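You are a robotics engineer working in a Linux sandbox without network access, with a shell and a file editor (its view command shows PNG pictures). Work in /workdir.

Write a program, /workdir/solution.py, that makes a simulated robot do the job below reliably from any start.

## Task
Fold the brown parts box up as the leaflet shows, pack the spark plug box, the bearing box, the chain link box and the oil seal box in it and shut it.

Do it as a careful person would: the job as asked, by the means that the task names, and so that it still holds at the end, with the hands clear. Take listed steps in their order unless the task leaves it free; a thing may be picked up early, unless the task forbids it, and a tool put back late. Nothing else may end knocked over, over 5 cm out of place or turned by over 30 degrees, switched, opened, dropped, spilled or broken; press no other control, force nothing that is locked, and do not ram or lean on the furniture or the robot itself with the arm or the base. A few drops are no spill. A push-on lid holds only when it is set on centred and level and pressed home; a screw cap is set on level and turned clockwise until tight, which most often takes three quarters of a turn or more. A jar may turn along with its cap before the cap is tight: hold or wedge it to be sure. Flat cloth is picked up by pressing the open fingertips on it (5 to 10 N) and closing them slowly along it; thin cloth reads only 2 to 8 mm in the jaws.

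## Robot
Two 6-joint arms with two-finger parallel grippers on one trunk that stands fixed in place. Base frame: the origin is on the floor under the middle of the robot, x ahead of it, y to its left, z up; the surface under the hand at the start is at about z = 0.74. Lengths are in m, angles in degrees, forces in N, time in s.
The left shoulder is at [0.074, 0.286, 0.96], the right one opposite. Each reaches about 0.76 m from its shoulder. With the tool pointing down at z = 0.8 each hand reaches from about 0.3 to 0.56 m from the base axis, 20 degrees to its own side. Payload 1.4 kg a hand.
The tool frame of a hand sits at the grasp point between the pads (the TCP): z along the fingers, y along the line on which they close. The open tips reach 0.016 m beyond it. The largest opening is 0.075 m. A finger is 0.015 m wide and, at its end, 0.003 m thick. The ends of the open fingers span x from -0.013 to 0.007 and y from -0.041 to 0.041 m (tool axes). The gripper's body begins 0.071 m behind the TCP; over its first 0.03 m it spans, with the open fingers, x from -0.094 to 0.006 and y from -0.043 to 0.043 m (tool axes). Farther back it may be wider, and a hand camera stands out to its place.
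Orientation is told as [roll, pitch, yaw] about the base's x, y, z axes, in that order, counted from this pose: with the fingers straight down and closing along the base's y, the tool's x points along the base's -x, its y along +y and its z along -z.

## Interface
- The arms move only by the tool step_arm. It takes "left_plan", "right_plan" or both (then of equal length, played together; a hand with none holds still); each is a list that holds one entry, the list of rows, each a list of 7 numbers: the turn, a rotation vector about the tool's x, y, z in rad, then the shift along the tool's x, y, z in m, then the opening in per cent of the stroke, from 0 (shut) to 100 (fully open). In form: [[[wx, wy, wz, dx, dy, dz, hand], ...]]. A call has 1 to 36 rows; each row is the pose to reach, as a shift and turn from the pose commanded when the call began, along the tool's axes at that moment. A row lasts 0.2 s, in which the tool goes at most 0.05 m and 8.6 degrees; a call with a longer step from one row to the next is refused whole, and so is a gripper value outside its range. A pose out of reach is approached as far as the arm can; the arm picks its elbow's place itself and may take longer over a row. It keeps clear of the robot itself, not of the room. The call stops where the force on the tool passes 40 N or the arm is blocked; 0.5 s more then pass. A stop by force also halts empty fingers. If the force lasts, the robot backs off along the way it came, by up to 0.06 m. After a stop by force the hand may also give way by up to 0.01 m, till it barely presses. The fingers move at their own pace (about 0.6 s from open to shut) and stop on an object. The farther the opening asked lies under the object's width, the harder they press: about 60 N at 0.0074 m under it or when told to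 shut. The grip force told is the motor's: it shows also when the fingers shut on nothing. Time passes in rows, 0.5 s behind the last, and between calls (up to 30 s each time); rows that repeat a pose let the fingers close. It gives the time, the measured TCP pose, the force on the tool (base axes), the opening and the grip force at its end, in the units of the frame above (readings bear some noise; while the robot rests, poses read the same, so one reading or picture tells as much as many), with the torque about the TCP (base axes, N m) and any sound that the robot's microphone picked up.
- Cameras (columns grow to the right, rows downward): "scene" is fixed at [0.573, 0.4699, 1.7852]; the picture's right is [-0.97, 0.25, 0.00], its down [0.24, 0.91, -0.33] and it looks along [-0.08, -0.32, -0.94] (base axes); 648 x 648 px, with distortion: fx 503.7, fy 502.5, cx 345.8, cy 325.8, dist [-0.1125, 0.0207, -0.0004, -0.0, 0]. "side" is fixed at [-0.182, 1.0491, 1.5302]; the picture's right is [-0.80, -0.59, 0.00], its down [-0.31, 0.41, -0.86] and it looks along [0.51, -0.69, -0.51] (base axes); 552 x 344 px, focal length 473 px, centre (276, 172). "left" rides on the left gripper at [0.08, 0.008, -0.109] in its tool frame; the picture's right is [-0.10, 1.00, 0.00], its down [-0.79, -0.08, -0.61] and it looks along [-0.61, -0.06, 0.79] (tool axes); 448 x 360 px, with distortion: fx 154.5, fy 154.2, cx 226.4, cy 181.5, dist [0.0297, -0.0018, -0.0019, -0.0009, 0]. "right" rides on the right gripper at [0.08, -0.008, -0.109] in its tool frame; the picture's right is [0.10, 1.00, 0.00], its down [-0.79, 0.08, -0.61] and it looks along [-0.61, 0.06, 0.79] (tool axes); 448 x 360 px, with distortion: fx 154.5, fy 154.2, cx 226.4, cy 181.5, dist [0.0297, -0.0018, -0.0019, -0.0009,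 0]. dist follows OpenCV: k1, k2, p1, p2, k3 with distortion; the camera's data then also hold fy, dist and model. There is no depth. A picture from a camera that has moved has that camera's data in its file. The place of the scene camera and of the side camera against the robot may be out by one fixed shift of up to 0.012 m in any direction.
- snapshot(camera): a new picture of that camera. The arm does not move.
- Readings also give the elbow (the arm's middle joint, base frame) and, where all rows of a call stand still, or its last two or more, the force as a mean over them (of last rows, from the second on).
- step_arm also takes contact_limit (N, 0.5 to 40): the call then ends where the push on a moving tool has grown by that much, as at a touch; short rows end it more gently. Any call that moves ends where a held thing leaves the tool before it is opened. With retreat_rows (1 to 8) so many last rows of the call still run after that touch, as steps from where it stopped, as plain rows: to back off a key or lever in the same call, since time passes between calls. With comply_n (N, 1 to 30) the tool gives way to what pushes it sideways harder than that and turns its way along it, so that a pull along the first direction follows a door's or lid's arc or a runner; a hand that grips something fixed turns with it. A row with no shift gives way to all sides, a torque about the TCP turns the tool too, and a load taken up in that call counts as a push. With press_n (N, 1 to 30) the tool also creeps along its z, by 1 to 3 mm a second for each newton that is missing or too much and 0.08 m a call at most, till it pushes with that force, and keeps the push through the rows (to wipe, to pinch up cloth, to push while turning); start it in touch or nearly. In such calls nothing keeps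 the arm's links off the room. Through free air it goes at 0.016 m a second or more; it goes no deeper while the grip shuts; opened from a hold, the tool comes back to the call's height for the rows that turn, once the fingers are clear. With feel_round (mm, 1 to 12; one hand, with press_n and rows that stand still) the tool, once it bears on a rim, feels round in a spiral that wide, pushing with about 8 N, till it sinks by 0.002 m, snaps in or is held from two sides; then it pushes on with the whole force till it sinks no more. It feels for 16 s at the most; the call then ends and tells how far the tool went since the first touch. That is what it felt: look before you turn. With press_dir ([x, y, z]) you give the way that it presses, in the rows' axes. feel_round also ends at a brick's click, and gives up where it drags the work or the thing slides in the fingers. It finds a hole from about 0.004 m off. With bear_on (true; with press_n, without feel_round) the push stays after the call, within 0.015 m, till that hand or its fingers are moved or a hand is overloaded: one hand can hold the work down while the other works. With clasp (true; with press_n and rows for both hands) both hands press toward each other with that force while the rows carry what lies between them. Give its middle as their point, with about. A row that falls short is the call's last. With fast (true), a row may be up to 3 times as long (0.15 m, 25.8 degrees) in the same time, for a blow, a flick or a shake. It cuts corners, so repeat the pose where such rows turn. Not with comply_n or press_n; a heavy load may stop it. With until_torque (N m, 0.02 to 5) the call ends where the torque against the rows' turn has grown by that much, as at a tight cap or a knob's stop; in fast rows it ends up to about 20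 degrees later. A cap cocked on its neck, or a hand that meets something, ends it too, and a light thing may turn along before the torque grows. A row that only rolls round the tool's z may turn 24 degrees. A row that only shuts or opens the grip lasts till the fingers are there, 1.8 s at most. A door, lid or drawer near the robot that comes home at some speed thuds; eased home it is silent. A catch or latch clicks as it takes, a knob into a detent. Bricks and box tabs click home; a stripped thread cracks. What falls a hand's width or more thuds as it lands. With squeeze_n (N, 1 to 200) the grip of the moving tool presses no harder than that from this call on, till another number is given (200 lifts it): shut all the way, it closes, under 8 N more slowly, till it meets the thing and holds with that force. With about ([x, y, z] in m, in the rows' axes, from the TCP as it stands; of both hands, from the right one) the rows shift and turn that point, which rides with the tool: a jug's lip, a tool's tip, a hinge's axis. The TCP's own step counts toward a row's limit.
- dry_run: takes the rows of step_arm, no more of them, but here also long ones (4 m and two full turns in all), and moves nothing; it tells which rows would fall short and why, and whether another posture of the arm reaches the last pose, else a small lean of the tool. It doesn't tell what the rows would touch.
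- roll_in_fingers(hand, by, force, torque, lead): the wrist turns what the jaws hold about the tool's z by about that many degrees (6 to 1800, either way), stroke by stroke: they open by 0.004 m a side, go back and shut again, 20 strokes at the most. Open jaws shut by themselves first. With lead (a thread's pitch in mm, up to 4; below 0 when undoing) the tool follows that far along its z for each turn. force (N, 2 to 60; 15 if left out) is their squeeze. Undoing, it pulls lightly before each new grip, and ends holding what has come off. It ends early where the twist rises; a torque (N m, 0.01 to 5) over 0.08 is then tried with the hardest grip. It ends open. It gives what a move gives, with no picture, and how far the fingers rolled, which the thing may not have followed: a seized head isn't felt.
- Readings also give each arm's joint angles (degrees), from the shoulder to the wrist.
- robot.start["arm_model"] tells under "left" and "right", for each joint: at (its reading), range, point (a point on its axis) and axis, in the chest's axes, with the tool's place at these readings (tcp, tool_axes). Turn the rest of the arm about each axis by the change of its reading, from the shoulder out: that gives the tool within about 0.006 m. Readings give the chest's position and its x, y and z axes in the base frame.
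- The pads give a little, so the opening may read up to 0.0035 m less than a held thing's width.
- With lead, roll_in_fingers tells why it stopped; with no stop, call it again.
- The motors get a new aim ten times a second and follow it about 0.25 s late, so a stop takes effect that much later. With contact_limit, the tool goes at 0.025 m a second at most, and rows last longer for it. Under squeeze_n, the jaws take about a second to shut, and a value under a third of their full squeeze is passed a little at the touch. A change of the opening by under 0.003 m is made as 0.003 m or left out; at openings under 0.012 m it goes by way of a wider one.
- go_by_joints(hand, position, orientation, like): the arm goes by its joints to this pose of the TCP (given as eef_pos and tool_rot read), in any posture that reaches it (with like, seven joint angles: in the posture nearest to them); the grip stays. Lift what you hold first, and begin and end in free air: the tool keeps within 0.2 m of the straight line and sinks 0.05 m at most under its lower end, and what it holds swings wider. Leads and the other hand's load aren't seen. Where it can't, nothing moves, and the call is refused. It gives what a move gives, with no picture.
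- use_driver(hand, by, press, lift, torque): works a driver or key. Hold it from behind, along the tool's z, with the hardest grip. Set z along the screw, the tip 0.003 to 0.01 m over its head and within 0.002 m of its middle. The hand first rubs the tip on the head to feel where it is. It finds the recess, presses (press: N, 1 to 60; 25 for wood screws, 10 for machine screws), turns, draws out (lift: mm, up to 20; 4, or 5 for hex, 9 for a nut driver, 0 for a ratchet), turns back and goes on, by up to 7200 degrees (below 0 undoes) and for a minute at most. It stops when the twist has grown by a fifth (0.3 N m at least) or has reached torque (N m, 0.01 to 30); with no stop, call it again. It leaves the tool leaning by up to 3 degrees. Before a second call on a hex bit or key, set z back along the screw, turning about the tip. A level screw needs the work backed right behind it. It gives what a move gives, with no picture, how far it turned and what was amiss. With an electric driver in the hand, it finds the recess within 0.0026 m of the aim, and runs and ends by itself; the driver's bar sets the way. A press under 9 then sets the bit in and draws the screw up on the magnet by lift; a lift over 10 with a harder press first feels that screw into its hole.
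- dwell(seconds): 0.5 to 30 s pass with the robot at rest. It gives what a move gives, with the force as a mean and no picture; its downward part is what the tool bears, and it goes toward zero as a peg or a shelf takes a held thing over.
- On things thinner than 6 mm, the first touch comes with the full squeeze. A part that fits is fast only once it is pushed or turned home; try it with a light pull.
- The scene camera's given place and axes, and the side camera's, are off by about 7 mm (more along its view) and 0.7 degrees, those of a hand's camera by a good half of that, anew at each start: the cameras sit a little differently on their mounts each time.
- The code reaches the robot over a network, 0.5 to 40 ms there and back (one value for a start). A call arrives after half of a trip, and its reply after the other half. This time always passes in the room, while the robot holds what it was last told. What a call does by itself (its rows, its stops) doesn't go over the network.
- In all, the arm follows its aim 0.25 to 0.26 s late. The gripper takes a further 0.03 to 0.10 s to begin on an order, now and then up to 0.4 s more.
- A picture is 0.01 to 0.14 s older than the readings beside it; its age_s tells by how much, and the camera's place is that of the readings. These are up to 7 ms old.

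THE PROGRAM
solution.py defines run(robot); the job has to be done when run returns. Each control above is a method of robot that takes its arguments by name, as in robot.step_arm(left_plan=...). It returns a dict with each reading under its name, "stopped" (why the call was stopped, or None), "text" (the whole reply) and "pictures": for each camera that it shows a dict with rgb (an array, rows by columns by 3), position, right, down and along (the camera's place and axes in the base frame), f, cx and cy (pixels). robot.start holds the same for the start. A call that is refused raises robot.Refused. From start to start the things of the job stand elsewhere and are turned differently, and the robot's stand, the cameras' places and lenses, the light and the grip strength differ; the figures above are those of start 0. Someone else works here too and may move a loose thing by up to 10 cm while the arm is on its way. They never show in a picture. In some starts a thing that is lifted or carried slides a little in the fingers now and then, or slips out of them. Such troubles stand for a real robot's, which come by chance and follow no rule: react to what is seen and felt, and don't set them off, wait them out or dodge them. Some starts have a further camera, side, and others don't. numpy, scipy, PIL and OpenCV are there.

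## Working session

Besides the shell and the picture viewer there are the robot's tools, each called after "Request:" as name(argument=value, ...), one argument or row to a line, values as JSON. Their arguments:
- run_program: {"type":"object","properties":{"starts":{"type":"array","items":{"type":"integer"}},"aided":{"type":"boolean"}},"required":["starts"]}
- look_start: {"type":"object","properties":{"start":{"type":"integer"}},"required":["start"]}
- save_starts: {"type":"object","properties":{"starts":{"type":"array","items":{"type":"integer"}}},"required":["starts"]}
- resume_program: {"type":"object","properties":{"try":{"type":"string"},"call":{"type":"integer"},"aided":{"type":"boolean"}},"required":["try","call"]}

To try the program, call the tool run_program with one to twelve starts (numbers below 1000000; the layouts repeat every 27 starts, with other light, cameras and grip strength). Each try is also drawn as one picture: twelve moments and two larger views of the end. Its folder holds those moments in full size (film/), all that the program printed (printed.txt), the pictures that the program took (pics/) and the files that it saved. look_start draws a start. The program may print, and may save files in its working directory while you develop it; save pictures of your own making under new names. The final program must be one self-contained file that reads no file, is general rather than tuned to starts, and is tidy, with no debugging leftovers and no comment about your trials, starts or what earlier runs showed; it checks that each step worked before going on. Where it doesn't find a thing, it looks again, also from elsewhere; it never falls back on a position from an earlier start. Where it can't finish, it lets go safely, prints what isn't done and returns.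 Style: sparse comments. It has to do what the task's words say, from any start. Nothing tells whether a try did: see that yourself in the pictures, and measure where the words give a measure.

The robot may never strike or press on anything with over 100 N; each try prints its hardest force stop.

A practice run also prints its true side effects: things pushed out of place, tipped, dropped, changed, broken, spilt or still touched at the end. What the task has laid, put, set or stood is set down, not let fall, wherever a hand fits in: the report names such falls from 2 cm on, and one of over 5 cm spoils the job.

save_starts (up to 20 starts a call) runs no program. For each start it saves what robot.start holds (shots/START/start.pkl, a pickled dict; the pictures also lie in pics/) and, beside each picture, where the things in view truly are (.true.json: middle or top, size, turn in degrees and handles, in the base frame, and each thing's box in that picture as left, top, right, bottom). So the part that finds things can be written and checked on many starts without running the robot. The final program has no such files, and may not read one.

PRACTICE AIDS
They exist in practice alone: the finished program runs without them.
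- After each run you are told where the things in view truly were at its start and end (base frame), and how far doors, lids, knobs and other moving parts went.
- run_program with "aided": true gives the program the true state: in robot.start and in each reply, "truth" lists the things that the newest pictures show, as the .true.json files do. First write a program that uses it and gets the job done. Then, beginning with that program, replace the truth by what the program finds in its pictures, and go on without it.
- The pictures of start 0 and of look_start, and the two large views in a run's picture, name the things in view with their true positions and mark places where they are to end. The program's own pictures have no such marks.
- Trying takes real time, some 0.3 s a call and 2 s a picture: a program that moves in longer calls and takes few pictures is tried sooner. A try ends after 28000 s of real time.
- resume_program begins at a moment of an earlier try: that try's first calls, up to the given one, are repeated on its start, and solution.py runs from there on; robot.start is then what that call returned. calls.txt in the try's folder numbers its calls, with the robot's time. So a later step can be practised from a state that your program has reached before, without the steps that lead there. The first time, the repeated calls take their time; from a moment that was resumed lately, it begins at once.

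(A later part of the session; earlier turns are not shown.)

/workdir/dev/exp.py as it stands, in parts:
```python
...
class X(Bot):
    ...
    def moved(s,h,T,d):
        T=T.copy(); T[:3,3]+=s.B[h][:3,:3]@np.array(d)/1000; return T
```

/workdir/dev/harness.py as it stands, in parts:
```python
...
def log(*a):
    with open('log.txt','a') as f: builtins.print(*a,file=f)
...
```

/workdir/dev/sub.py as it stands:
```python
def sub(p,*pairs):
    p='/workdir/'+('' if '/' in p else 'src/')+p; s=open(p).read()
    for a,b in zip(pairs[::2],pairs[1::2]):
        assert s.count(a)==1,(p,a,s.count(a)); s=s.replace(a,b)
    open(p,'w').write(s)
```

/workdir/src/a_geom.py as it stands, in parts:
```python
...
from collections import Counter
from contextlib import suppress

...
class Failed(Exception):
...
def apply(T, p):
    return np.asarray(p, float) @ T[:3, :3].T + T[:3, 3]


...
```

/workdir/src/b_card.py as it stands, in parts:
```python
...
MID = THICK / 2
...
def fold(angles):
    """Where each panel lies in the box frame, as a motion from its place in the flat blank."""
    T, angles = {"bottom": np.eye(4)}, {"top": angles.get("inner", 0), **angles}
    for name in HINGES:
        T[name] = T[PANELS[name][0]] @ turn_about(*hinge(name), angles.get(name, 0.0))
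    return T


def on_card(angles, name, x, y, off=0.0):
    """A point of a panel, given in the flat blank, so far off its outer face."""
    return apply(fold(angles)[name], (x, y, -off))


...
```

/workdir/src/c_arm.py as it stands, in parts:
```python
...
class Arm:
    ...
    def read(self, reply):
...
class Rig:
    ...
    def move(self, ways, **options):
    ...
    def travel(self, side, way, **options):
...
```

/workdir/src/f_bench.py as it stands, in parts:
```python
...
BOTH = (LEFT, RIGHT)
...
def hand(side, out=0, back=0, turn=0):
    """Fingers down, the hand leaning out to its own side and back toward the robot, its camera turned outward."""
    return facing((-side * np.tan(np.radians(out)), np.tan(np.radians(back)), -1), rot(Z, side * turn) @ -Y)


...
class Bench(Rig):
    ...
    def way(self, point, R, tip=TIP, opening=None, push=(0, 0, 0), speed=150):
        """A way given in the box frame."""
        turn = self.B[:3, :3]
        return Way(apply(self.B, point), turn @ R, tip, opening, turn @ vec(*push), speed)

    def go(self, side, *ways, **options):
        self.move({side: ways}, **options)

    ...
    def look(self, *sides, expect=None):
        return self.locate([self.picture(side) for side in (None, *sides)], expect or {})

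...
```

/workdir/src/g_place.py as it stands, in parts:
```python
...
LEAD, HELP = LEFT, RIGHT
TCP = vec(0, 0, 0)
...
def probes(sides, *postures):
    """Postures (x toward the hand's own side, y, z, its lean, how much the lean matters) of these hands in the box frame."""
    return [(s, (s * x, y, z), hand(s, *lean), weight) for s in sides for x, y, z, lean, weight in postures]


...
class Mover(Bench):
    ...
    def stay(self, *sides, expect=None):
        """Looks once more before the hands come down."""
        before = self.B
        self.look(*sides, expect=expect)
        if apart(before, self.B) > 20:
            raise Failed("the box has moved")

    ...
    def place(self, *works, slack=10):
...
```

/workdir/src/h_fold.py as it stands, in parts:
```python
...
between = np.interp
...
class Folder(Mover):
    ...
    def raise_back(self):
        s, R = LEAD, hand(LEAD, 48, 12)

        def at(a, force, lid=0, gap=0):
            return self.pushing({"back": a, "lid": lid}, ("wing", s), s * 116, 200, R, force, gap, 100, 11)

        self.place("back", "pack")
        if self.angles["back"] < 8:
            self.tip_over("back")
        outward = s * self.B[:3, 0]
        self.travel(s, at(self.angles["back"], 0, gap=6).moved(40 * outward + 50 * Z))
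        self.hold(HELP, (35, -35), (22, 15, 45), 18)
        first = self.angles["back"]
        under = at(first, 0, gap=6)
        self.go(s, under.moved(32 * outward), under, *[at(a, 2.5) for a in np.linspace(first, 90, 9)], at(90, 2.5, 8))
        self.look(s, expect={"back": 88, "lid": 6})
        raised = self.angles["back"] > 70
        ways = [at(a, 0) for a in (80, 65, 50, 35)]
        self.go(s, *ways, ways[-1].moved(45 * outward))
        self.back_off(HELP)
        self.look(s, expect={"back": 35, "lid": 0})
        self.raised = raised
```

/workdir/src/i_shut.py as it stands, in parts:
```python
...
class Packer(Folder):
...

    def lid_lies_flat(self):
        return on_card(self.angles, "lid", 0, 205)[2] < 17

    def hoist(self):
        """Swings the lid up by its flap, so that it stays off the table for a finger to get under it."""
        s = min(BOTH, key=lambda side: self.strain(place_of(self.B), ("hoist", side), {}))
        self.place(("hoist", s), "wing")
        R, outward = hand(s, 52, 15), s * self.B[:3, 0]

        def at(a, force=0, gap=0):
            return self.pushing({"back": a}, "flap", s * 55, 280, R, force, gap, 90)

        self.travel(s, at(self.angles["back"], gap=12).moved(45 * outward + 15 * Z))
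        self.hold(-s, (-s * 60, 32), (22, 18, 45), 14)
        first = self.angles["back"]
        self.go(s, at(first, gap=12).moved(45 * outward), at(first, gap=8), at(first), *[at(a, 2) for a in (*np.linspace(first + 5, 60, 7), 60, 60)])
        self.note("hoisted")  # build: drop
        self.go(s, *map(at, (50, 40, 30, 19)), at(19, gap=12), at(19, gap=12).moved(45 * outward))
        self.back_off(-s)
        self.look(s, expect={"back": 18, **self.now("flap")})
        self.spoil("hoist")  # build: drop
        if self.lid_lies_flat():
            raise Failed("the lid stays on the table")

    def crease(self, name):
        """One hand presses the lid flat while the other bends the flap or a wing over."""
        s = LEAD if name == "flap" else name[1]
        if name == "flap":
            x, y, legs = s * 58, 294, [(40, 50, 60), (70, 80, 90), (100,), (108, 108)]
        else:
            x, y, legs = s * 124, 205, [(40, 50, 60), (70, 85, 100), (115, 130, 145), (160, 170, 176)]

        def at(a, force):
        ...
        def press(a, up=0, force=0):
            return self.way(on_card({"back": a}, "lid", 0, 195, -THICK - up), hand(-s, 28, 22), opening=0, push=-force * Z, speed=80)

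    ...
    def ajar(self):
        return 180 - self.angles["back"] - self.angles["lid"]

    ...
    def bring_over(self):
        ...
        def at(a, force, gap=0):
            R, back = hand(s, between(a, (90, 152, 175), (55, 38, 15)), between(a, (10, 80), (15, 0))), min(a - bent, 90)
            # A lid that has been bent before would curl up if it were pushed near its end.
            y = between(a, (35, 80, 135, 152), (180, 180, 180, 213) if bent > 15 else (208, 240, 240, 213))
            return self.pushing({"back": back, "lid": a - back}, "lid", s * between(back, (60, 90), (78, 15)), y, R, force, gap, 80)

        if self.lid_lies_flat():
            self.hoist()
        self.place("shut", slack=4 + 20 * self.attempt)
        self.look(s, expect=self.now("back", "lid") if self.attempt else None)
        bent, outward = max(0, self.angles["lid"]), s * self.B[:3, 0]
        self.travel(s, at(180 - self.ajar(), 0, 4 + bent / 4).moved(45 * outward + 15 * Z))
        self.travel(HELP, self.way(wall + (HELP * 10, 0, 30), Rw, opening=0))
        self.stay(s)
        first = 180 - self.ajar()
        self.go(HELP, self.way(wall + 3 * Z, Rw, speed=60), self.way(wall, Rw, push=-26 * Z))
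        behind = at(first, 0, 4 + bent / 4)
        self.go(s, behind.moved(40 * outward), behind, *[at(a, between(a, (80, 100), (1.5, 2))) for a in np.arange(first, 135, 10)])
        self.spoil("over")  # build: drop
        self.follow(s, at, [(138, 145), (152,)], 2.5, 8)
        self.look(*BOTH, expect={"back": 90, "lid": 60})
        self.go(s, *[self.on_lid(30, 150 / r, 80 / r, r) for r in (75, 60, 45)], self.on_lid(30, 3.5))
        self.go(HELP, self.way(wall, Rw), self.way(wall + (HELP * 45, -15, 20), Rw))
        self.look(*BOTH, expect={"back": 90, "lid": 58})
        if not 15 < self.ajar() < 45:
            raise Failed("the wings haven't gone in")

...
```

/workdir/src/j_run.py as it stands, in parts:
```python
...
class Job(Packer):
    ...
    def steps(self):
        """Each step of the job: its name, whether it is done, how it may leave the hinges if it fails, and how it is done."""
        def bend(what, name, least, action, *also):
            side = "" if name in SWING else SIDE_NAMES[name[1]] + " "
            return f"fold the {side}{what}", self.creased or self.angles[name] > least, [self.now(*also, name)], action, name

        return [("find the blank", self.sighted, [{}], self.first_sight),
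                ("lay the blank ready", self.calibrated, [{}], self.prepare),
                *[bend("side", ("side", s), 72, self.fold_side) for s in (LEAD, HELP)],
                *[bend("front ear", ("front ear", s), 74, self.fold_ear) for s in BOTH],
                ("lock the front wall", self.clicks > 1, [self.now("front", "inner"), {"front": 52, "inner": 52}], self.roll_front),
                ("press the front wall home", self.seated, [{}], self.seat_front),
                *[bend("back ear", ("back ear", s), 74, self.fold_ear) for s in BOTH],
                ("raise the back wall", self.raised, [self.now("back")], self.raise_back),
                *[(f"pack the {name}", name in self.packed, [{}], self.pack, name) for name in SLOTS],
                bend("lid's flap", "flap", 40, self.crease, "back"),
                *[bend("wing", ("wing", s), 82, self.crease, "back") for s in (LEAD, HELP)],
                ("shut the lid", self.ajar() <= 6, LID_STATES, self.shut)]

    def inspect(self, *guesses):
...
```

```bash
cd /workdir; cat src/f_bench.py src/g_place.py
```

```text
from e_table import *  # build: drop

BOTH = (LEFT, RIGHT)
AHEAD = rot(Z, -90)
SWING = {"side": (0, 120), "front ear": (-50, 130), "back ear": (-50, 130), "front": (0, 96),
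         "inner": (-4, 95), "back": (0, 96), "lid": (-10, 96), "wing": (-6, 130), "flap": (-6, 110)}
VIEWS = [(30, 20, 120, 10, 10, 0), (0, 20, 110, 30, 10, 80), (20, 40, 100, 40, 25, 0), (40, 70, 80, 5, 30, 0),
         (10, 110, 80, 25, 20, 30), (0, -10, 80, 8, 0, 70), (30, 0, 80, 30, 10, -25), (40, 215, 70, 45, 22, 0)]


def hand(side, out=0, back=0, turn=0):
    """Fingers down, the hand leaning out to its own side and back toward the robot, its camera turned outward."""
    return facing((-side * np.tan(np.radians(out)), np.tan(np.radians(back)), -1), rot(Z, side * turn) @ -Y)


def outside(*distances):
    d = np.stack(np.broadcast_arrays(*distances), -1)
    return norm(d.clip(0)) + d.max(-1).clip(None, 0)


def block_gap(T, size, points):
    x, y, z = np.moveaxis(apply(inv(T), points), -1, 0)
    return outside(np.abs(x) - size[0] / 2, np.abs(y) - size[1] / 2, np.where(z > size[2], z - size[2], -99))


def apart(A, B):
    """How far the box's walls lie apart in two of its poses."""
    return norm(A[:2, 3] - B[:2, 3]) + 2 * abs(wrap(yaw_of(A) - yaw_of(B)))


def belied(picture, B, angles):
    """How many of the packed things show where the card would cover them, or the other way round."""
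    eye, count = picture.T[:3, 3], 0
    for top, like in picture.contents:
        points = apply(B, top)
        covered = first_hit(frames_of(B, angles), eye, points)[1] < norm(points - eye)
        count += (np.where(covered, 1, -1) * picture.at(like, picture.project(points)) > 0.25).all()
    return count


def merits(pictures, B, angles):
    return vec(*[Edges(picture, frames_of(B, angles)).merit() - 25 * belied(picture, B, angles) for picture in pictures])


def scan(pictures, B, angles, name, tied=0):
    """The angles with one hinge as the pictures bear it out best; the back wall may be tied to turn against it."""
    def turned(a):
        return {**angles, "back": np.clip(angles["back"] - tied * (a - angles[name]), -3, 96), name: a}

    def best(trials):
        return max(trials, key=lambda a: merits(pictures, B, turned(a)).sum() - min(1.5, abs(a - angles[name]) / 12))

    coarse = best([angles[name], *range(*SWING[name if name in SWING else name[0]], 5)])
    return turned(best(coarse + np.arange(-3, 4, 1.5)))


def fit_box(pictures, B, angles, unsure, loose):
    """The box's pose and angles from a rough pose; the unsure hinges are searched all through their swing."""
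    for picture in pictures:
        picture.correct(np.zeros(6))
    B, _ = align(pictures[:1], B, angles, (2, 5), reaches=(5, 3, 2))
    for picture in pictures[1:]:
        align([picture], B, angles, reaches=(6, 3))
        near, change = merits([picture], B, angles), picture.change
        picture.correct(np.zeros(6))
        align([picture], B, angles, reaches=(20, 12, 6, 3))
        if merits([picture], B, angles) < near:
            picture.correct(change)
    B, angles = align(pictures, B, angles, (1, 2), dict.fromkeys(loose, 2), (4, 2))
    for name in unsure * min(2, len(unsure)):
        angles = scan(pictures, B, angles, name)
        if name == "lid":
            angles = scan(pictures, B, angles, name, tied=0.72)
    B, angles = align(pictures, B, angles, (1, 2), dict.fromkeys(unsure, 1.5), (3, 2))
    return merits(pictures, B, angles).clip(0).sum(), B, angles


class Bench(Rig):
    """What is known of the table: the box's pose B and its hinges' angles, and the things round it."""

    def __init__(self, robot):
        super().__init__(robot)
        self.angles = {name: 0.0 for name in HINGES if name != "top"}
        self.fixed, self.laid, self.packed = set(), set(), {}
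        data = robot.start["pictures"]["scene"]
        self.scene, self.casts = camera_pose(data), {}
        picture = self.picture(data=data)
        self.find_blank(picture)
        self.survey(picture)

    def find_blank(self, picture):
        self.B, _ = find_card(picture, flat_pose(450, 150, 0), self.angles, (200, 280), 180)

    def way(self, point, R, tip=TIP, opening=None, push=(0, 0, 0), speed=150):
        """A way given in the box frame."""
        turn = self.B[:3, :3]
        return Way(apply(self.B, point), turn @ R, tip, opening, turn @ vec(*push), speed)

    def go(self, side, *ways, **options):
        self.move({side: ways}, **options)

    def here(self, side, tip=TIP):
        return apply(inv(self.B), self.arms[side].tip(tip))

    def park(self, *sides, farther=0):
        for s in sides:
            way = Way((240 - farther / 3, -s * (350 + farther), 950), AHEAD @ hand(s, 0, 0, 20))
            if norm(self.arms[s].tip() - way.point) > 25:
                self.travel(s, way)

    def picture(self, side=None, data=None):
        """A picture from one hand's camera or else the scene camera, with the robot masked."""
        own = self.arms.get(side)
        camera = own.name if own else "scene"
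        data = data or self.call("snapshot", camera=camera)["pictures"][camera]
        picture = Picture(data, own.now @ own.mount, (1.5, 3), own.tip()) if own else Picture(data, self.scene, (0.02, 0.5))
        picture.cast = self.casts.get(side, 0)
        for arm in self.arms.values():
            if arm is not own:
                picture.hide_spheres(arm.bulk(arm.q, arm.width))
        if own:
            for part in (finger_points(own.width, (-1,)), finger_points(own.width, (1,)), corners((-94, -60, -105), (6, 60, -68))):
                picture.hide_hull(apply(own.now, part))
        else:
            picture.contents = [(top, cv2.dilate(likeness(picture, name), np.ones((5, 5)))) for name, top in self.packed.items()]
        return picture

    def now(self, *names):
        return {name: self.angles[name] for name in names}

    def look(self, *sides, expect=None):
        return self.locate([self.picture(side) for side in (None, *sides)], expect or {})

    def locate(self, pictures, *guesses):
        """Finds the box anew; a guess holds likely angles of the hinges that have moved."""
        fits = []
        for guess in guesses:
            angles, unsure = {**self.angles, **guess}, list(guess)
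            loose = [name for name, angle in angles.items() if angle and name not in self.fixed]
            fits.append(fit_box(pictures, self.B, angles, unsure, loose))
            found, _ = find_card(pictures[0], self.B, fits[-1][2], 120, 40)
            if apart(found, fits[-1][1]) > 7:
                fits.append(fit_box(pictures, found, angles, unsure, loose))
        merit, B, angles = max(fits, key=lambda fit: fit[0])
        if merit < 12:
            raise Failed("the box isn't seen")
        self.B, self.angles = B, angles
        return pictures

    def survey(self, picture):
        """Finds the things round the box in a scene picture."""
        self.edge, self.rag = find_table_edge(picture), find_rag(picture)
        self.leaflet, _ = find_leaflet(picture)
        seen = picture.robot.copy()
        for name, T in fold(self.angles).items():
            picture.hide_hull(apply(self.B @ T, [(x, y, 0) for x, y in PANELS[name][3]]))
        self.board, _ = find_board(picture)
        picture.robot = seen
        found = {name: find_item(picture, name, self.floor) for name in ITEMS if name not in self.packed}
        self.items = {name: item for name, item in found.items() if item}

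    def floor(self, x, y):
        point = vec(x, y, TABLE)
        if block_gap(self.board, (*BOARD, BOARD_THICK), point) < 0:
            return TABLE + BOARD_THICK
        return TABLE + THICK * (beyond(PANELS["bottom"][3], apply(inv(self.B), point)) < 0)

    def clearance(self, points):
        x, y, z = np.moveaxis(apply(inv(self.leaflet), points), -1, 0)
        gaps = [outside(z * sin(LEAFLET_LEAN) - x * cos(LEAFLET_LEAN), np.abs(y) - LEAFLET[1] / 2, z - LEAFLET[0]),
                norm(points - self.rag[:3]) - self.rag[3], block_gap(self.board, (*BOARD, BOARD_THICK), points)]
        return np.min(gaps + [block_gap(T, size, points) for T, size in self.items.values() if T[2, 3] != TABLE + THICK], 0)

    def card_gap(self, spheres):
        return min(slab_gap(spheres, self.B @ T, PANELS[name][3], 0, THICK) for name, T in fold(self.angles).items())

    def room(self, spheres):
        return min(super().room(spheres), (self.clearance(spheres[:, :3]) - spheres[:, 3]).min(), self.card_gap(spheres))

    def free(self, side, way):
        q, miss, _ = self.arms[side].solve(way.point, way.R)
        return miss < 3 and self.room(self.arms[side].bulk(q, STROKE)) > 20

    def sight(self, side):
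        """The hand camera's picture of the blank with its true pose fitted, if the blank shows well in it."""
        picture = self.picture(side)
        picture.shift_by(self.B @ inv(find_card(picture, self.B, self.angles, 60, 12)[0]))
        picture.slack = (8, 40)
        align([picture], self.B, self.angles, reaches=(14, 9, 5, 3, 2))
        clear = Edges(picture, frames_of(self.B, self.angles)).find(2)
        return picture if len(clear) > 80 and clear.mean() > 0.42 else None

    def fit_arms(self, sights, seen):
        """Fits the joints' offsets and the blank's place to sights (side, joint angles, camera pose in the box frame)."""
        def misses(u):
            self.B, rows = flat_pose(*u[:3]), [(u[:3] - place_of(seen)) / (20, 20, 2)]
            for s, own in zip(BOTH, u[3:].reshape(2, 9)):
                self.arms[s].offset, self.arms[s].shift = own[:6], own[6:]
                rows.append(own / np.repeat((3, 12), (6, 3)))
            for s, q, camera in sights:
                arm = self.arms[s]
                E = inv(pose(None, arm.shift) @ arm.fk(q + arm.offset) @ arm.mount) @ self.B @ camera
                E = arm.mount @ E @ inv(arm.mount)
                rows += [1.2 * rotvec(E[:3, :3]), 0.7 * (apply(E, TIP) - TIP)]
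            return np.concatenate(rows)

        u = np.r_[self.B[:2, 3], yaw_of(seen) + wrap(yaw_of(self.B) - yaw_of(seen)),
                  *[np.r_[self.arms[s].offset, self.arms[s].shift] for s in BOTH]]
        misses(least_squares(misses, u, loss="soft_l1", f_scale=1.5, max_nfev=12).x)

    def fit_scene(self, picture, B):
        """Fits the scene camera's pose to the flat blank, which truly lies at B."""
        picture.believed, picture.slack = camera_pose(picture.data), (0.7, 15)
        picture.shift_by(B @ inv(self.B))
        align([picture], B, self.angles, reaches=(8, 5, 3, 2, 2))
        self.scene, self.B = picture.T, B
        self.casts[None] = picture.cast = colour_cast(picture, B)
        self.survey(picture)

    def calibrate(self, views):
        """Measures how the hands and the scene camera truly lie, by looking at the flat blank."""
        self.park(*BOTH)
        self.look()
        seen, sights = self.B, []
        before = [(arm, arm.offset, arm.shift) for arm in self.arms.values()]
        for s in BOTH:
            arm, shots = self.arms[s], []
            for x, y, z, *posture in views:
                middle = np.minimum(self.B[:3, 3], (470, 170 - s * 60, TABLE))
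                way = Way(np.minimum(middle + AHEAD @ (s * x, y, z), (635, 999, 999)), AHEAD @ hand(s, *posture), opening=STROKE)
                if not self.free(s, way):
                    continue
                self.travel(s, way)
                picture = self.sight(s)
                if picture:
                    shots.append((picture.data, arm.width))
                    self.casts[s] = colour_cast(picture, self.B)
                    sights.append((s, arm.q, inv(self.B) @ picture.T))
                    if len(shots) in (1, 3, 6):
                        arm.mount = fit_mount(arm.told_mount, shots)
                    self.fit_arms(sights, seen)
            self.park(s)
        fitted, self.B = self.B, seen
        picture, = self.look()
        if apart(self.B, seen) > 4 or min(sum(sight[0] == s for sight in sights) for s in BOTH) < (len(views) + 1) // 2:
            for arm, offset, shift in before:
                arm.offset, arm.shift = offset, shift
            raise Failed("the blank wasn't seen well, or has moved")
        self.fit_scene(picture, fitted)
from f_bench import *  # build: drop

# The left hand leads, because the board with the small boxes is in the right one's way.
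LEAD, HELP = LEFT, RIGHT
TCP = vec(0, 0, 0)
TOOL = np.vstack([FINGER, HAND, (-43, 0, -205, 50)])


def probes(sides, *postures):
    """Postures (x toward the hand's own side, y, z, its lean, how much the lean matters) of these hands in the box frame."""
    return [(s, (s * x, y, z), hand(s, *lean), weight) for s in sides for x, y, z, lean, weight in postures]


WORK = {
    "side": [*probes(BOTH, (160, 0, 3, (8,), 3), (158, 0, 10, (28, 6), 1)),
             *probes([HELP], (60, 0, 3, (32, 10), 1)), *probes([LEAD], (10, 0, 3, (22, 10), 1))],
    "front ear": probes(BOTH, (110, -120, 20, (32, 15, -10), 0.5), (35, 45, 3, (18, 10), 1)),
    "front": [*probes([LEAD], (55, -195, 20, (16, 16, 90), 1), (55, -40, 20, (16, 3, 90), 3), (55, -68, 10, (16, -14, 90), 1),
                      (96, 0, 15, (0, -3), 1)),
              *probes([HELP], (39, 22, 3, (23, 3, 30), 3), (122, 0, 35, (28, 6), 1))],
    "back ear": probes(BOTH, (110, 125, 20, (32,), 0.5), (55, 80, 33, (8,), 1), (35, -30, 3, (18, 10), 1)),
    "back": [*probes([LEAD], (96, 0, 15, (0, 40), 1), (96, 35, 65, (0, -10), 1), (148, 205, 4, (48, 12), 0.3), (156, 200, 55, (48, 12), 0.3)),
             *probes([HELP], (35, -35, 3, (22, 15, 45), 1))],
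    "pack": probes([RIGHT], (-55, 22, 10, (20, 0, 90), 3), (-35, -32, 10, (20, 0, 90), 3)),
    **{("hoist", s): [*probes([s], (100, 298, 15, (52, 15), 0.5), (55, 245, 130, (52, 15), 0.2)),
                      *probes([-s], (-s * 60, 32, 3, (22, 18, 45), 0.5))] for s in BOTH},
    "flap": [*probes([LEAD], (58, 294, 4, (55, 22), 0.5), (110, 294, 20, (55, 22), 0.5)), *probes([HELP], (0, 198, 3, (28, 22), 0.5))],
    "wing": probes(BOTH, (160, 205, 20, (42, 20), 0.5), (124, 205, 4, (42, 20), 0.5), (0, 198, 3, (28, 22), 0.5)),
    "shut": [*probes([LEAD], (120, 208, 7, (55, 15), 0.5), (25, 38, 78, (38,), 1)),
             *probes([HELP], (97, -45, 52, (55, 10), 1), (0, -100, 80, (35, 20, 90), 1))],
}


class Mover(Bench):
    """Finds a place where the hands can do a piece of work on the box, and slides the box there."""

    def card_spheres(self, margin):
        points = carry(frames_of(np.eye(4), self.angles), RIM_PANEL, RIM)[::4]
        return np.c_[points, np.full(len(points), margin)]

    def crowding(self, places, spheres, hands=False):
        """For each place (x, y, yaw), how badly these spheres of the box frame would lack room."""
        x, y, yaw = np.array(places, float).T[..., None]
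        a, b, z, r = spheres.T
        points = np.dstack(np.broadcast_arrays(x + a * cos(yaw) - b * sin(yaw), y + a * sin(yaw) + b * cos(yaw), z + TABLE))
        body = np.maximum(points[..., 0] - 175, points[..., 2] - 890) if hands else np.inf
        return (r - np.minimum(self.clearance(points), body)).max(1).clip(0)

    def strain(self, place, work, starts):
        """How far the arms would fall short of a work's postures, or lack room in them, with the box at this place."""
        B, total = flat_pose(*place), 0
        for i, (side, point, R, weight) in enumerate(WORK[work]):
            arm = self.arms[side]
            starts[work, i], miss, lean = arm.solve(apply(B, point), B[:3, :3] @ R, TIP, starts.get((work, i)))
            spheres = arm.bulk(starts[work, i])[2 * len(FINGER):]
            lack = (spheres[:, 3] + 18 - self.clearance(spheres[:, :3])).max().clip(0)
            total += miss ** 2 + weight * (lean / 3) ** 2 + lack ** 2 / 8
        return total

    def better_place(self, works, slack):
        """The best place for the first work, with some regard to the later ones, unless the present one is nearly as good."""
        shares, card, starts = {**dict.fromkeys(works, 0.15), works[0]: 1}, self.card_spheres(14), {}
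        tools = {work: np.vstack([np.c_[(TOOL[:, :3] - TIP) @ R.T + point, TOOL[:, 3] + 6] for _, point, R, _ in WORK[work]]) for work in works}

        def costs(places, allowed=0):
            x, y, yaw = places.T
            lacks = [(1, self.crowding(places, card)), (1, self.edge + 62 - x)]
            lacks += [(share, self.crowding(places, tools[work], True)) for work, share in shares.items()]
            if "pack" in shares:
                # The raised lid must not hang over the small boxes.
                lacks.append((shares["pack"], self.crowding(places, card * (1, 1, 0, 0) + (0, 0, 42, 32))))
            oddness = (wrap(yaw + 90) / 10) ** 2 + (y / 100) ** 2 + ((x - 390) / 80) ** 2
            return oddness + sum(share * (lack - allowed).clip(0) ** 2 / 4 for share, lack in lacks)

        def cost(place, limit=np.inf, allowed=0):
            total = costs(place[None], allowed)[0]
            for work, share in shares.items():
                total += share * self.strain(place, work, starts) if total < limit else 0
            return total

        needed, least = cost(place_of(self.B), allowed=7) - slack, np.inf
        if needed <= 0:
            return None
        starts.clear()
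        for yaw, x in itertools.product((-90, -80, -100, -70, -110), range(280, 520, 20)):
            places = np.array([(x, y, yaw) for y in range(-40, 300, 8)], float)
            place = places[costs(places).argmin()]
            if (total := cost(place, least)) < least:
                least, best = total, place
        for size in (16, 16, 16, 8, 8, 4):
            for step in itertools.product((0, -size, size), (0, -size, size), (0, -size / 4, size / 4)):
                if (total := cost(best + step, least)) < least - 0.3:
                    least, best = total, best + step
        return best if least < needed else None

    def track_to(self, place):
        """Places through which the box slides to the given one, clear of what lies round it."""
        start = vec(*self.B[:2, 3], place[2] - wrap(place[2] - yaw_of(self.B)))
        line = np.linspace(start, place, int(max(norm((place - start) * (1, 1, 3.5)) / 25, 1)) + 1)
        grid = np.array(list(itertools.product(np.arange(-120, 121, 10.0), repeat=2)))
        card, hops = self.card_spheres(45), norm(grid[:, None] - grid) ** 2
        cost, came = np.where(norm(grid) == 0, 0, np.inf), []
        for x, y, yaw in line[1:]:
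            places = np.c_[grid + (x, y), np.full(len(grid), yaw)]
            came.append((cost + hops).argmin(1))
            lack = self.crowding(places, card)
            cost = (cost + hops).min(1) + lack ** 2 + 30 * (lack - 31).clip(0) ** 2 + 5 * (self.edge + 50 - places[:, 0]).clip(0) ** 2
        k = norm(grid).argmin()
        for point, source in zip(line[:0:-1], came[::-1]):
            point[:2] += grid[k]
            k = source[k]
        return line

    def drag(self, track):
        """Slides the flat blank along the first part of a track, under a fingertip of each hand."""
        track = track[np.abs(track[:, 2] - track[0, 2]) <= 50]
        across = rot(Z, -track[:, 2].mean()) @ Y
        R, spots = {s: AHEAD @ hand(s, 15, 10) for s in BOTH}, {}
        for s in BOTH:
            spots[s] = THICK * Z + min((-s * r * across for r in (120, 110, 85)),
                                       key=lambda p: max(-8, min(beyond(panel[3], p) for panel in PANELS.values())))

        def at(s, place, up=0, **options):
            return Way(apply(flat_pose(*place), spots[s]) + up * Z, R[s], **options)

        for s in BOTH:
            self.travel(s, at(s, track[0], 60, opening=0))
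        self.stay(*BOTH)
        self.move({s: [at(s, track[0], 10), at(s, track[0], speed=40), at(s, track[0], push=-10 * Z)] for s in BOTH})
        pull = dict.fromkeys(BOTH, 8)
        for s in BOTH:
            spots[s][2] = self.here(s)[2]
        for a, b in zip(track, track[1:]):
            ahead = {s: unit(at(s, b).point - at(s, a).point) for s in BOTH}
            self.move({s: [at(s, b, push=pull[s] * ahead[s] - 8 * Z, speed=100)] for s in BOTH})
            pull = {s: np.clip(pull[s] + 0.7 * self.arms[s].lacking(at(s, b), ahead[s]), 2, 16) for s in BOTH}
        self.move({s: [at(s, b, push=pull[s] * ahead[s] - 8 * Z), at(s, b, push=-8 * Z), at(s, b), at(s, b, 70)] for s in BOTH})
        self.B = flat_pose(*track[-1])
        self.look(*BOTH)

    def stay(self, *sides, expect=None):
        """Looks once more before the hands come down."""
        before = self.B
        self.look(*sides, expect=expect)
        if apart(before, self.B) > 20:
            raise Failed("the box has moved")

    def take_wall(self, R):
        """Grips a side wall from above, and gives the point that is held."""
        grip = vec(LEAD * 96.5, -35 if self.angles["lid"] > 15 else 0, 39 if self.packed else 31.5)
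        self.park(HELP)
        self.travel(LEAD, self.way(grip + 65 * Z, R, TCP, 32))
        self.stay(LEAD)
        wall = turn_about(*hinge(("side", LEAD)), self.angles["side", LEAD] - 90)
        self.go(LEAD, *[self.way(apply(wall, grip + up * Z), wall[:3, :3] @ R, TCP, speed=100) for up in (40, 0)])
        self.go(LEAD, *[self.way(grip, R, TCP, 0)] * 5, squeeze_n=30)
        if not 0.8 < self.arms[LEAD].width < 7:
            raise Failed("the side wall isn't in the fingers")
        return grip

    def leave_wall(self, grip, R):
        self.go(LEAD, *[self.way(grip + up * Z, R, TCP, 30) for up in (0, 0, 70)], squeeze_n=200)

    def shift(self, track):
        R, ways = hand(LEAD, 0, 8), []
        grip = self.take_wall(R)
        for place in track[1:]:
            self.B = flat_pose(*place)
            ways.append(self.way(grip, R, TCP, speed=100))
        self.go(LEAD, *ways)
        self.leave_wall(grip, R)
        self.look(LEAD)

    def place(self, *works, slack=10):
        for strokes in range(9):
            goal = self.better_place(works, slack + 2 * strokes)
            if goal is None:
                return
            if self.angles["side", LEAD] > 60:
                self.shift(self.track_to(goal))
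            else:
                self.drag(self.track_to(goal))
        raise Failed("the box won't go to its place")
```

```bash
cd /workdir; cp -r src /tmp/src_before_pinch; cat dev/harness.py; cat dev/build.py; cat dev/gl; cat dev/lg; ls runs 2>/dev/null | tail -3; ls
```

```text
import sys,pickle,builtins,os,glob,time,traceback
np.set_printoptions(precision=1,suppress=True,linewidth=200)
NAMES={'inner wall':'inner','wall top':'top','front wall':'front','back wall':'back','lid':'lid','lid flap':'flap'}
for _s,_n in ((LEFT,'left'),(RIGHT,'right')):
    NAMES.update({_n+' side':('side',_s),_n+' front ear':('front ear',_s),_n+' back ear':('back ear',_s),_n+' lid wing':('wing',_s)})
def short(k): return k if isinstance(k,str) else 'LR'[k[1]>0]+''.join(w[0] for w in k[0].split())
def log(*a):
    with open('log.txt','a') as f: builtins.print(*a,file=f)
def print(*a): log('!!',*a); builtins.print(*a)
class Stop(Exception): pass
class Dev(Job):
    def __init__(s,robot):
        s.n=0; s.clock=0; s.true={}; s.fresh=set(); s.TB=None; s.pics=[]; s.titems={}; s.step=''; s.peak=0
        s.eat(robot.start.get('truth')); super().__init__(robot)
    def eat(s,truth):
        for t in truth or []:
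            if 'now' in t: k=NAMES[t['name'][16:]]; s.true[k]=t['now']; s.fresh.add(k)
            if t['name']=='brown parts box': s.TB=flat_pose(*1000*vec(*t['centre'][:2]),t['yaw'],1000*t['centre'][2]-1.5)
            if t['name'] in ITEMS: s.titems[t['name']]=flat_pose(*1000*vec(*t['centre'][:2]),t['yaw'],1000*t['foot_top_z'][0])
    def call(s,c,**k):
        s.n+=1; r=super().call(c,**k); s.clock=r.get('clock',s.clock)
        if c=='snapshot': s.eat(r.get('truth'))
        if c=='step_arm':
            with open('joints.pkl','ab') as f: pickle.dump((s.n,s.step,sys._getframe(2).f_code.co_name,{j:(a.q,a.goal,a.aim,a.drag,a.push,a.force,a.reading,a.torque,r["text"]) for j,a in s.arms.items() if a.name+'_plan' in k}),f)
            x=[l for l in r['text'].split('\n') if not l.startswith(('left_','right_','clock','chest','left joints','right joints','stops so far'))]
            if x: log('   #',s.n,x,[a.force.round() for a in s.arms.values()])
            F=max(norm(a.force) for a in s.arms.values())
            if 'trace' in ARGS: log('     ',s.n,*[f'{a.name[0]} goal{apply(inv(s.B)@a.jacobian(a.goal)[0],TIP)} tip{s.here(k)} F{(a.force@s.B[:3,:3]).round()} w{a.width:.1f} dq{a.q-a.goal} aim{a.aim-a.goal}' for k,a in s.arms.items() if a.name+'_plan' in s.last])
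        return r
    def picture(s,side=None,data=None):
        p=super().picture(side,data)
        s.pics.append(dict(n=s.n,side=side,data={**p.data,'rgb':cv2.imencode('.png',p.data['rgb'])[1]},T=p.T,slack=p.slack,pivot=p.pivot,mask=cv2.imencode('.png',(p.robot/8).clip(0,255).astype('u1'))[1],
                           step=s.step,true=dict(s.true),TB=s.TB,titems=dict(s.titems),B=getattr(s,'B',None),angles=dict(s.angles)))
        p.rec=s.pics[-1]; return p
    def state(s):
        o=f'box({s.B[0,3]:.0f},{s.B[1,3]:.0f},{yaw_of(s.B):.0f})'
        if s.TB is not None: D=inv(s.TB)@s.B; o+=f' err({D[0,3]:.0f},{D[1,3]:.0f},{yaw_of(D):.1f})'
        for k,a in s.angles.items():
            t=s.true.get(k) if k in s.fresh else None
            if k=='inner' and t is not None: t=(t+s.true.get('top',t))/2
            if (k not in s.fixed and (abs(a)>2.5 or abs(t or 0)>2.5)) or (k in s.fixed and t is not None and abs(t-a)>3): o+=f' {short(k)}={a:.0f}'+(f'/{t:.0f}' if t is not None else '')
        s.fresh=set(); return o
    def locate(s,pictures,*expect):
        who=[f.function for f in __import__('inspect').stack()[1:4] if f.function not in('look','locate')][0]
        try: return super().locate(pictures,*expect)
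        finally:
            for p in pictures: p.rec.update(fitB=s.B,fitA=dict(s.angles),fitT=p.T,expect=expect[0])
            log(f' {s.n} {who}',s.state(),'m',*merits(pictures,s.B,s.angles).round().astype(int),*[p.change[3:].round().astype(int) for p in pictures[1:]])
    def note(s,tag,cams=('left','right')):
        if 'notes' not in ARGS or s.TB is None: return
        for c in (*cams,*(('scene',) if 'shut' in s.step else ())): s.picture(dict(left=LEFT,right=RIGHT,scene=None)[c])
        log(f' {s.n} <{tag}>',*[f'{short(k)}={s.true[k]:.0f}' for k in s.fresh if abs(s.true[k])>2 and (abs(s.true[k]-90)>3 or k in('back','lid','flap'))],'B',*(apply(inv(s.B),s.TB[:3,3])[:2].round()),round(yaw_of(inv(s.B)@s.TB),1),*[f'{a.name[0]}{s.here(k).round()}F{(a.force@s.B[:3,:3]).round()}' for k,a in s.arms.items() if a.tip()[2]<900]); s.fresh=set()
    def calibrate(s,v):
        try: super().calibrate(v)
        finally: log('  calib',*[f'{a.offset} {a.shift.round()}' for a in s.arms.values()],s.state(),'items',len(s.items))
    def sight(s,side):
        p=super().sight(side)
        if not p: log('   no sight',s.n,side)
        return p
    def better_place(s,*a):
        t=time.process_time(); r=super().better_place(*a)
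        if r is not None: log('   place',r,f'{time.process_time()-t:.1f}s')
        return r
    def route(s,side,way):
        r=super().route(side,way)
        if s.least>6: log('   route short',s.n,side,round(s.least))
        return r
    def plan(s,side,ways):
        a=s.arms[side]; q=a.goal; E=[]
        for w in ways: q,m,e=a.solve(w.point,w.R,w.tip,q); E.append(round(e))
        if max(E)>8: log('   lean off',s.n,a.name,max(E))
        return super().plan(side,ways)
    def go(s,side,*ways,**o):
        fn=[a[6:] for a in ARGS if a.startswith('split=')]
        if fn and sys._getframe(1).f_code.co_name in fn and len(ways)>3:
            for w in ways: super().go(side,w,**o); s.note('leg',('right' if side>0 else 'left',))
        else: super().go(side,*ways,**o)
    def play(s,plans,**o):
        s.last=[s.arms[k].name+'_plan' for k in plans]
        n=max(map(len,plans.values())); Q=lambda k,i: plans[k][min(i,len(plans[k])-1)][0] if k in plans else s.arms[k].q
        I=range(0,n,2); g=[gap(s.arms[-1].bulk(Q(-1,i)),s.arms[1].bulk(Q(1,i))) for i in I]
        if min(g)<20: log(f'   gap {min(g):.0f} call {s.n+1}')
        for k in plans:
            S=np.vstack([np.delete(s.arms[k].bulk(r[0]),2*len(FINGER)+len(HAND),0)[2*len(FINGER):] for r in plans[k][::3]]); c=(s.clearance(S[:,:3])-S[:,3]).min()
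            if c<3: log(f'   near things {c:.0f} call {s.n+1}')
        super().play(plans,**o)
    def note_packed(s):
        for n,i in s.items.items():
            if i and n in s.titems and s.TB is not None:
                D=inv(s.B)@i[0]; E=inv(s.TB)@s.titems[n]
                if norm(D[:2,3])<130: log('   item',n,D[:3,3].round(),round(wrap(yaw_of(D),180)),'true',E[:3,3].round(),round(wrap(yaw_of(E),180)))
            if not i: log('   item unseen',n)
        super().note_packed()
    def recover(s,h):
        if 'once' in ARGS: s.note('failed',('left','right','scene')); raise Stop
        super().recover(h)
    def spoil(s,what,arg=None):
        for a in ARGS:
            if a.startswith('spoil='+what) and a[6+len(what):] in str(arg) and a not in s.__dict__.setdefault('spoilt',[]): s.spoilt.append(a); raise Failed('spoilt on purpose')
    def begin(s,name):
        s.step=name; log(f'{s.n} t={s.clock:.0f} cpu={time.process_time()-T0:.0f} {name.upper()}')
        pickle.dump({k:(v if k!='arms' else {j:a.__dict__ for j,a in v.items()}) for k,v in s.__dict__.items() if k not in('robot','pics','source')},open(f'ck_{s.n}.pkl','wb'))
        s.cnt=getattr(s,'cnt',0)+1
        if any(a.startswith('stop=') and a[5:] in name or a==f'steps={s.cnt-1}' for a in ARGS): raise Stop
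T0=time.process_time()
def run(robot):
    global T0; T0=time.process_time()
    ck=[a[3:] for a in ARGS if a.startswith('ck=')]
    if ck:
        job=Dev.__new__(Dev); d=pickle.load(open(f'/workdir/runs/{ck[0]}.pkl','rb')); d['angles'].pop('top',0); job.__dict__.update(d); job.robot=robot; job.cnt=0; job.__dict__.setdefault('casts',{}); job.__dict__.setdefault('laid',set()); job.pics=[]; job.arms={}
        for j,a in d['arms'].items(): job.arms[j]=Arm.__new__(Arm); job.arms[j].__dict__.update(a)
    else: job=Dev(robot)
    try:
        undone=job.work(); job.clear_hands(); log('END',job.n,f't={job.clock:.0f}','undone',undone[:1])
    except Stop: pass
    except Exception: log(traceback.format_exc()); raise
    finally: pickle.dump(job.pics,open('pics.pkl','wb'))
import glob,re,sys
def build(keep=False):
    out=[]
    for f in sorted(glob.glob('/workdir/src/*.py')):
        L=[l for l in open(f) if '# build: drop' not in l or (keep and not l.startswith('from '))]
        out.append(''.join(L).strip('\n'))
    return '\n\n\n'.join(out)+'\n'
if __name__=='__main__':
    mode=sys.argv[1] if len(sys.argv)>1 else 'final'
    s=build(mode!='final')
    if mode!='final': s+=f'\n\nARGS={sys.argv[2:]!r}\n'+open('/workdir/dev/harness.py').read()
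    open('/workdir/solution.py','w').write(s); compile(s,'solution.py','exec'); print(mode,len(s.splitlines()),'lines')
#!/bin/bash
for d in /workdir/runs/$1*; do echo == $(basename $d); grep '!!\|#\|near\|lean\|gap\|short\|END\|Error' $d/log.txt | grep -v 'click' | sed 's/(the readings.*one//' | cut -c1-170; grep inspect $d/log.txt | tail -1 | cut -c1-160; done
#!/bin/bash
# lg RUN 'FROM REGEX' [width]
for d in /workdir/runs/$1*; do echo == $(basename $d); sed -n "/${2:-.}/,\$p" $d/log.txt | sed 's/ Lbe=[0-9/]*//; s/ Rbe=[0-9/]*//; s/(the readings.*one//' | cut -c1-${3:-140}; done
086_start79
087_start58
088_start58
dev
pics
runs
shots
solution.py
src
start0
```

```bash
cd /workdir; cat > /tmp/e.py <<'EOF'
from sub import sub
import re
s=open('src/i_shut.py').read()
a=s.index('    def lid_lies_flat(self):'); b=s.index('    def crease(self, name):')
new='''    @contextmanager
    def lid_lifted(self, s):
        """Keeps the lid off the table while the other hand's finger gets under it, by its wing if it lies low."""
        def at(a, opening, up=0):
            T = fold({**self.angles, "back": a})
            R = T["lid"][:3, :3]
            return self.way(apply(T["wing", s], (s * 124, 200, MID)) + up * R[:, 2], R @ hand(s, 0, 20), TCP, opening, speed=100)

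        if on_card(self.angles, "lid", 0, 205)[2] > 45 or self.angles["wing", s] < 70:
            self.stay(-s)
            yield
            return
        self.travel(s, at(self.angles["back"], 32, 55))
        self.stay(s)
        first = self.angles["back"]
        self.go(s, at(first, 32, 35), at(first, 32))
        self.go(s, *[at(first, 0)] * 5, squeeze_n=30)
        log("   wing width", self.arms[s].width)  # build: drop
        if not 0.8 < self.arms[s].width < 7:
            raise Failed("the wing isn't in the fingers")
        self.go(s, *[at(a, 0) for a in np.linspace(first, 28, 4)])
        last = max(first, 13)
        lowering, leaving = [at(20, 0), at(last, 0)], [at(last, 30, up) for up in (0, 0, 60)]
        self.look(-s, expect={"back": 26})
        self.angles["back"] = last
        yield
        self.go(s, *lowering)
        self.go(s, *leaving, squeeze_n=200)

'''
open('src/i_shut.py','w').write(s[:a]+new+s[b:])
sub('i_shut.py','''        if self.lid_lies_flat():
            self.hoist()
        self.place(*(("flap",) if name == "flap" else ()), "wing")
        outward = s * self.B[:3, 0]
        self.travel(s, at(0, 0).moved(max(38, 112 - abs(x)) * outward + 20 * Z))
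        self.travel(-s, press(self.angles["back"], 45))
        self.stay(s)
        first = self.angles["back"]
        self.move({s: [at(0, 0).moved(30 * outward + 6 * Z), at(0, 0).moved(Z)], -s: [press(first, 25), press(first, 10)]})
        self.go(-s, *map(press, np.linspace(first, 0, 5)), press(0, force=15))
''','''        self.place(*(("flap",) if name == "flap" else ("wing", "flap")))
        outward = s * self.B[:3, 0]
        self.travel(s, at(0, 0).moved(max(38, 112 - abs(x)) * outward + 20 * Z))
        with self.lid_lifted(-s):
            self.go(s, at(0, 0).moved(30 * outward + 6 * Z), at(0, 0).moved(Z))
        first = self.angles["back"]
        self.travel(-s, press(first, 45))
        self.go(-s, press(first, 10), *map(press, np.linspace(first, 0, 5)), press(0, force=15))
''','''        if self.lid_lies_flat():
            self.hoist()
        self.place("shut"''','''        self.place("shut"''','''        self.travel(HELP, self.way(wall + (HELP * 10, 0, 30), Rw, opening=0))
        self.stay(s)
        first = 180 - self.ajar()
        self.go(HELP, self.way(wall + 3 * Z, Rw, speed=60), self.way(wall, Rw, push=-26 * Z))
        behind = at(first, 0, 4 + bent / 4)
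        self.go(s, behind.moved(40 * outward), behind, *[at(a, between(a, (80, 100), (1.5, 2))) for a in np.arange(first, 135, 10)])
''','''        with self.lid_lifted(HELP):
            first = 180 - self.ajar()
            behind = at(first, 0, 4 + bent / 4)
            self.go(s, behind.moved(40 * outward), behind)
        self.travel(HELP, self.way(wall + (HELP * 10, 0, 30), Rw, opening=0))
        self.go(HELP, self.way(wall + 3 * Z, Rw, speed=60), self.way(wall, Rw, push=-26 * Z))
        self.go(s, *[at(a, between(a, (80, 100), (1.5, 2))) for a in np.arange(first, 135, 10)])
''')
sub('a_geom.py','from contextlib import suppress','from contextlib import contextmanager, suppress')
sub('g_place.py','''    **{("hoist", s): [*probes([s], (100, 298, 15, (52, 15), 0.5), (55, 245, 130, (52, 15), 0.2)),
                      *probes([-s], (-s * 60, 32, 3, (22, 18, 45), 0.5))] for s in BOTH},
    "flap": [*probes([LEAD], (58, 294, 4, (55, 22), 0.5), (110, 294, 20, (55, 22), 0.5)), *probes([HELP], (0, 198, 3, (28, 22), 0.5))],
    "wing": probes(BOTH, (160, 205, 20, (42, 20), 0.5), (124, 205, 4, (42, 20), 0.5), (0, 198, 3, (28, 22), 0.5)),
    "shut": [*probes([LEAD], (120, 208, 7, (55, 15), 0.5), (25, 38, 78, (38,), 1)),
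             *probes([HELP], (97, -45, 52, (55, 10), 1), (0, -100, 80, (35, 20, 90), 1))],
''','''    "wing": [*probes(BOTH, (160, 205, 20, (42, 20), 0.5), (124, 205, 4, (42, 20), 0.5), ON_LID), *probes([LEAD], ON_WING)],
    "flap": [*probes([LEAD], (58, 294, 4, (55, 22), 0.5), (110, 294, 20, (55, 22), 0.5)), *probes([HELP], ON_LID, ON_WING)],
    "shut": [*probes([LEAD], (120, 208, 20, (55, 15), 0.5), (25, 38, 78, (38,), 1)),
             *probes([HELP], (97, -45, 52, (55, 10), 1), (0, -100, 80, (35, 20, 90), 1), ON_WING)],
''','''WORK = {
''','''ON_LID, ON_WING = (0, 198, 3, (28, 22), 0.5), (91, 205, 18, (0, 20), 0.3)
WORK = {
''')
sub('j_run.py','''                bend("lid's flap", "flap", 40, self.crease, "back"),
                *[bend("wing", ("wing", s), 82, self.crease, "back") for s in (LEAD, HELP)],
''','''                *[bend("wing", ("wing", s), 82, self.crease, "back") for s in (LEAD, HELP)],
                bend("lid's flap", "flap", 40, self.crease, "back"),
''')
sub('h_fold.py','''        self.look(s, expect={"back": 35, "lid": 0})
''','''        self.angles["lid"] = 0.0
        self.look(s, expect={"back": 35})
''')
EOF
PYTHONPATH=dev python /tmp/e.py; python dev/build.py dev notes; cat dev/dry.py | head -50; dev/lg 086_start60 'RAISE THE BACK' | head -30
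```

```text
dev 1991 lines
"""Plays the job offline on the saved layouts with a perfect robot; tells the worst clearance, lean and arm gap of each step."""
import sys,pickle,time
sys.path[:0]=['/workdir/src','/workdir/dev']
import i_shut
from j_run import *
np.set_printoptions(precision=0,suppress=True,linewidth=200)
L=pickle.load(open('/workdir/dev/layouts.pkl','rb'))
import builtins; builtins.log=lambda *a: None
class Dry(Job):
    step=''; attempt=0
    def __init__(b,s):
        class Rb: start=pickle.load(open(f'/workdir/shots/{s}/start.pkl','rb'))
        Rig.__init__(b,Rb); l=L[s]; b.B=l['B']; b.board,b.leaflet,b.rag,b.edge=l['board'],l['leaflet'],l['rag'],l['edge']
        b.angles,b.fixed,b.packed,b.laid={n:0.0 for n in HINGES if n!='top'},set(),set(),set()
        b.items={n:r for n,r in l['items'].items() if r}; b.sighted=True
        for t in l['truth']:
            T=flat_pose(*1000*vec(*t['centre'][:2]),t['yaw']) if 'yaw' in t and 'centre' in t else None
            if t['name']=='order board': b.board=T
            if t['name'] in ITEMS: b.items[t['name']]=(pose(None,9*Z)@T,vec(*ITEMS[t['name']]))
        for n in ITEMS:
            if n not in b.items: b.packed.add(n)
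        b.hidden=set(b.packed); b.reset()
    def reset(b): b.w=dict(near=99,lean=0,gap=99,miss=0); b.who={}
    def mark(b,k,v,s):
        if (v>b.w[k]) if k in('lean','miss') else (v<b.w[k]):
            b.w[k]=v; b.who[k]='LR'[s>0]+':'+[f.function for f in __import__('inspect').stack(0)[2:9] if f.function not in('go','move','play','plan','travel','<dictcomp>','steer','follow')][0]
    def call(b,c,**k):
        for a in b.arms.values(): a.q=a.goal; a.width=max(a.opening,getattr(b,'held',2.5) if a.side==RIGHT else 2.5); a.force=vec(0,0,20)
        return {'stopped':None}
    def note(b,*a): pass
    spoil=note
    def picture(b,*a,**k): return None
    def calibrate(b,v): b.park(*BOTH)
    def locate(b,p,*e): b.angles.update(e[0]); return p
    def plan(b,side,ways):
        a=b.arms[side]; q=a.goal
        for w in ways: q,m,e=a.solve(w.point,w.R,w.tip,q); b.mark('lean',e,side); b.mark('miss',m,side)
        return super().plan(side,ways)
    def play(b,plans,**o):
        n=max(map(len,plans.values())); Q=lambda k,i: plans[k][min(i,len(plans[k])-1)][0] if k in plans else b.arms[k].q
        for i in range(n-1,-1,-3):
            S={k:b.arms[k].bulk(Q(k,i)) for k in BOTH}; b.mark('gap',gap(S[-1],S[1]),list(plans)[0])
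            for k in plans:
                s=S[k][2*len(FINGER):] if b.step=='pack' else S[k]; s=s[s[:,3]>0]; s=s[s[:,3]!=b.arms[k].load]; b.mark('near',(b.clearance(s[:,:3])-s[:,3]).min(),k)
        super().play(plans,**o)
    def roll_front(b): b.clicks=2; super().roll_front()
    def pack(b,name):
        item=b.items[name]; b.held=item[1][0]-1
        i_shut.find_item=lambda p,n,f,near: item if norm(near[:2]-item[0][:2,3])<1 else (b.B@flat_pose(*SLOTS[n],90,3),item[1])
        super().pack(name); b.packed.add(name); b.items.pop(name,0); b.held=2.5
== 086_start60
233 t=371 cpu=52 RAISE THE BACK WALL
 237 stay box(382,43,-101) err(-4,-8,0.6) m 58 31 [-1  0  3]
 245 tip_over box(379,48,-102) err(-4,-8,0.9) back=17/16 m 53 25 [-1  0 -1]
 249 stay box(379,45,-102) err(-2,-8,1.5) back=18 m 47 4 [-1  0  0]
 253 hold box(379,45,-102) err(-2,-8,1.5) back=18/16 m 50 2 [-2 -1  0]
   lean off 253 left 12
   # 254 ['stopped in row 5 (left hand): the force on the tool passed its limit at 40 N '] [array([ 9., -0., -1.]), array([-2., -0.,  6.])]
!! raise the back wall: the arm stopped: stopped in row 5 (left hand): the force on the tool passed its limit at 40 N 
 263 inspect box(379,47,-102) err(-4,-8,1.0) back=20 m 65
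 269 inspect box(379,46,-102) err(-2,-8,1.2) back=16/16 m 60 44 32 [ 0 -1  0] [0 4 2]
269 t=434 cpu=61 RAISE THE BACK WALL
 273 stay box(379,45,-102) err(-2,-8,1.5) back=17 m 49 4 [-1 -1  0]
 277 hold box(379,45,-102) err(-2,-8,1.5) back=17/16 m 48 3 [-2 -1  0]
   lean off 277 left 12
 280 raise_back box(380,43,-104) err(-1,-9,0.8) back=89/90 lid=9 Lw=0/5 m 29 32 [1 1 2]
   lean off 280 left 13
 284 raise_back box(382,43,-104) err(-2,-8,1.1) back=37 m 44 4 [-2 -1 -1]
284 t=460 cpu=68 PACK THE BEARING BOX
 293 stay box(381,43,-104) err(-2,-9,0.9) back=36/38 m 34 21 [-1  0  0]
   item bearing box [-51.  20.   3.] -1 true [-48.  18.   4.] -90
297 t=485 cpu=70 PACK THE SPARK PLUG BOX
 305 stay box(382,44,-104) err(-3,-8,0.8) back=37/38 m 36 14 [-1  2  1]
   item spark plug box [-35. -35.   3.] 90 true [-34. -34.   4.] -89
309 t=503 cpu=71 PACK THE CHAIN LINK BOX
 317 stay box(378,43,-104) err(-1,-8,1.6) back=36/37 m 44 11 [-1  0  1]
   item chain link box [ 8. 40.  3.] -84 true [ 8. 41.  4.] -87
321 t=520 cpu=73 PACK THE OIL SEAL BOX
 329 stay box(378,43,-104) err(-1,-8,1.6) back=36/37 m 41 31 [3 1 4]
   item oil seal box [ 43. -21.   3.] 89 true [ 48. -21.   4.] -90
```

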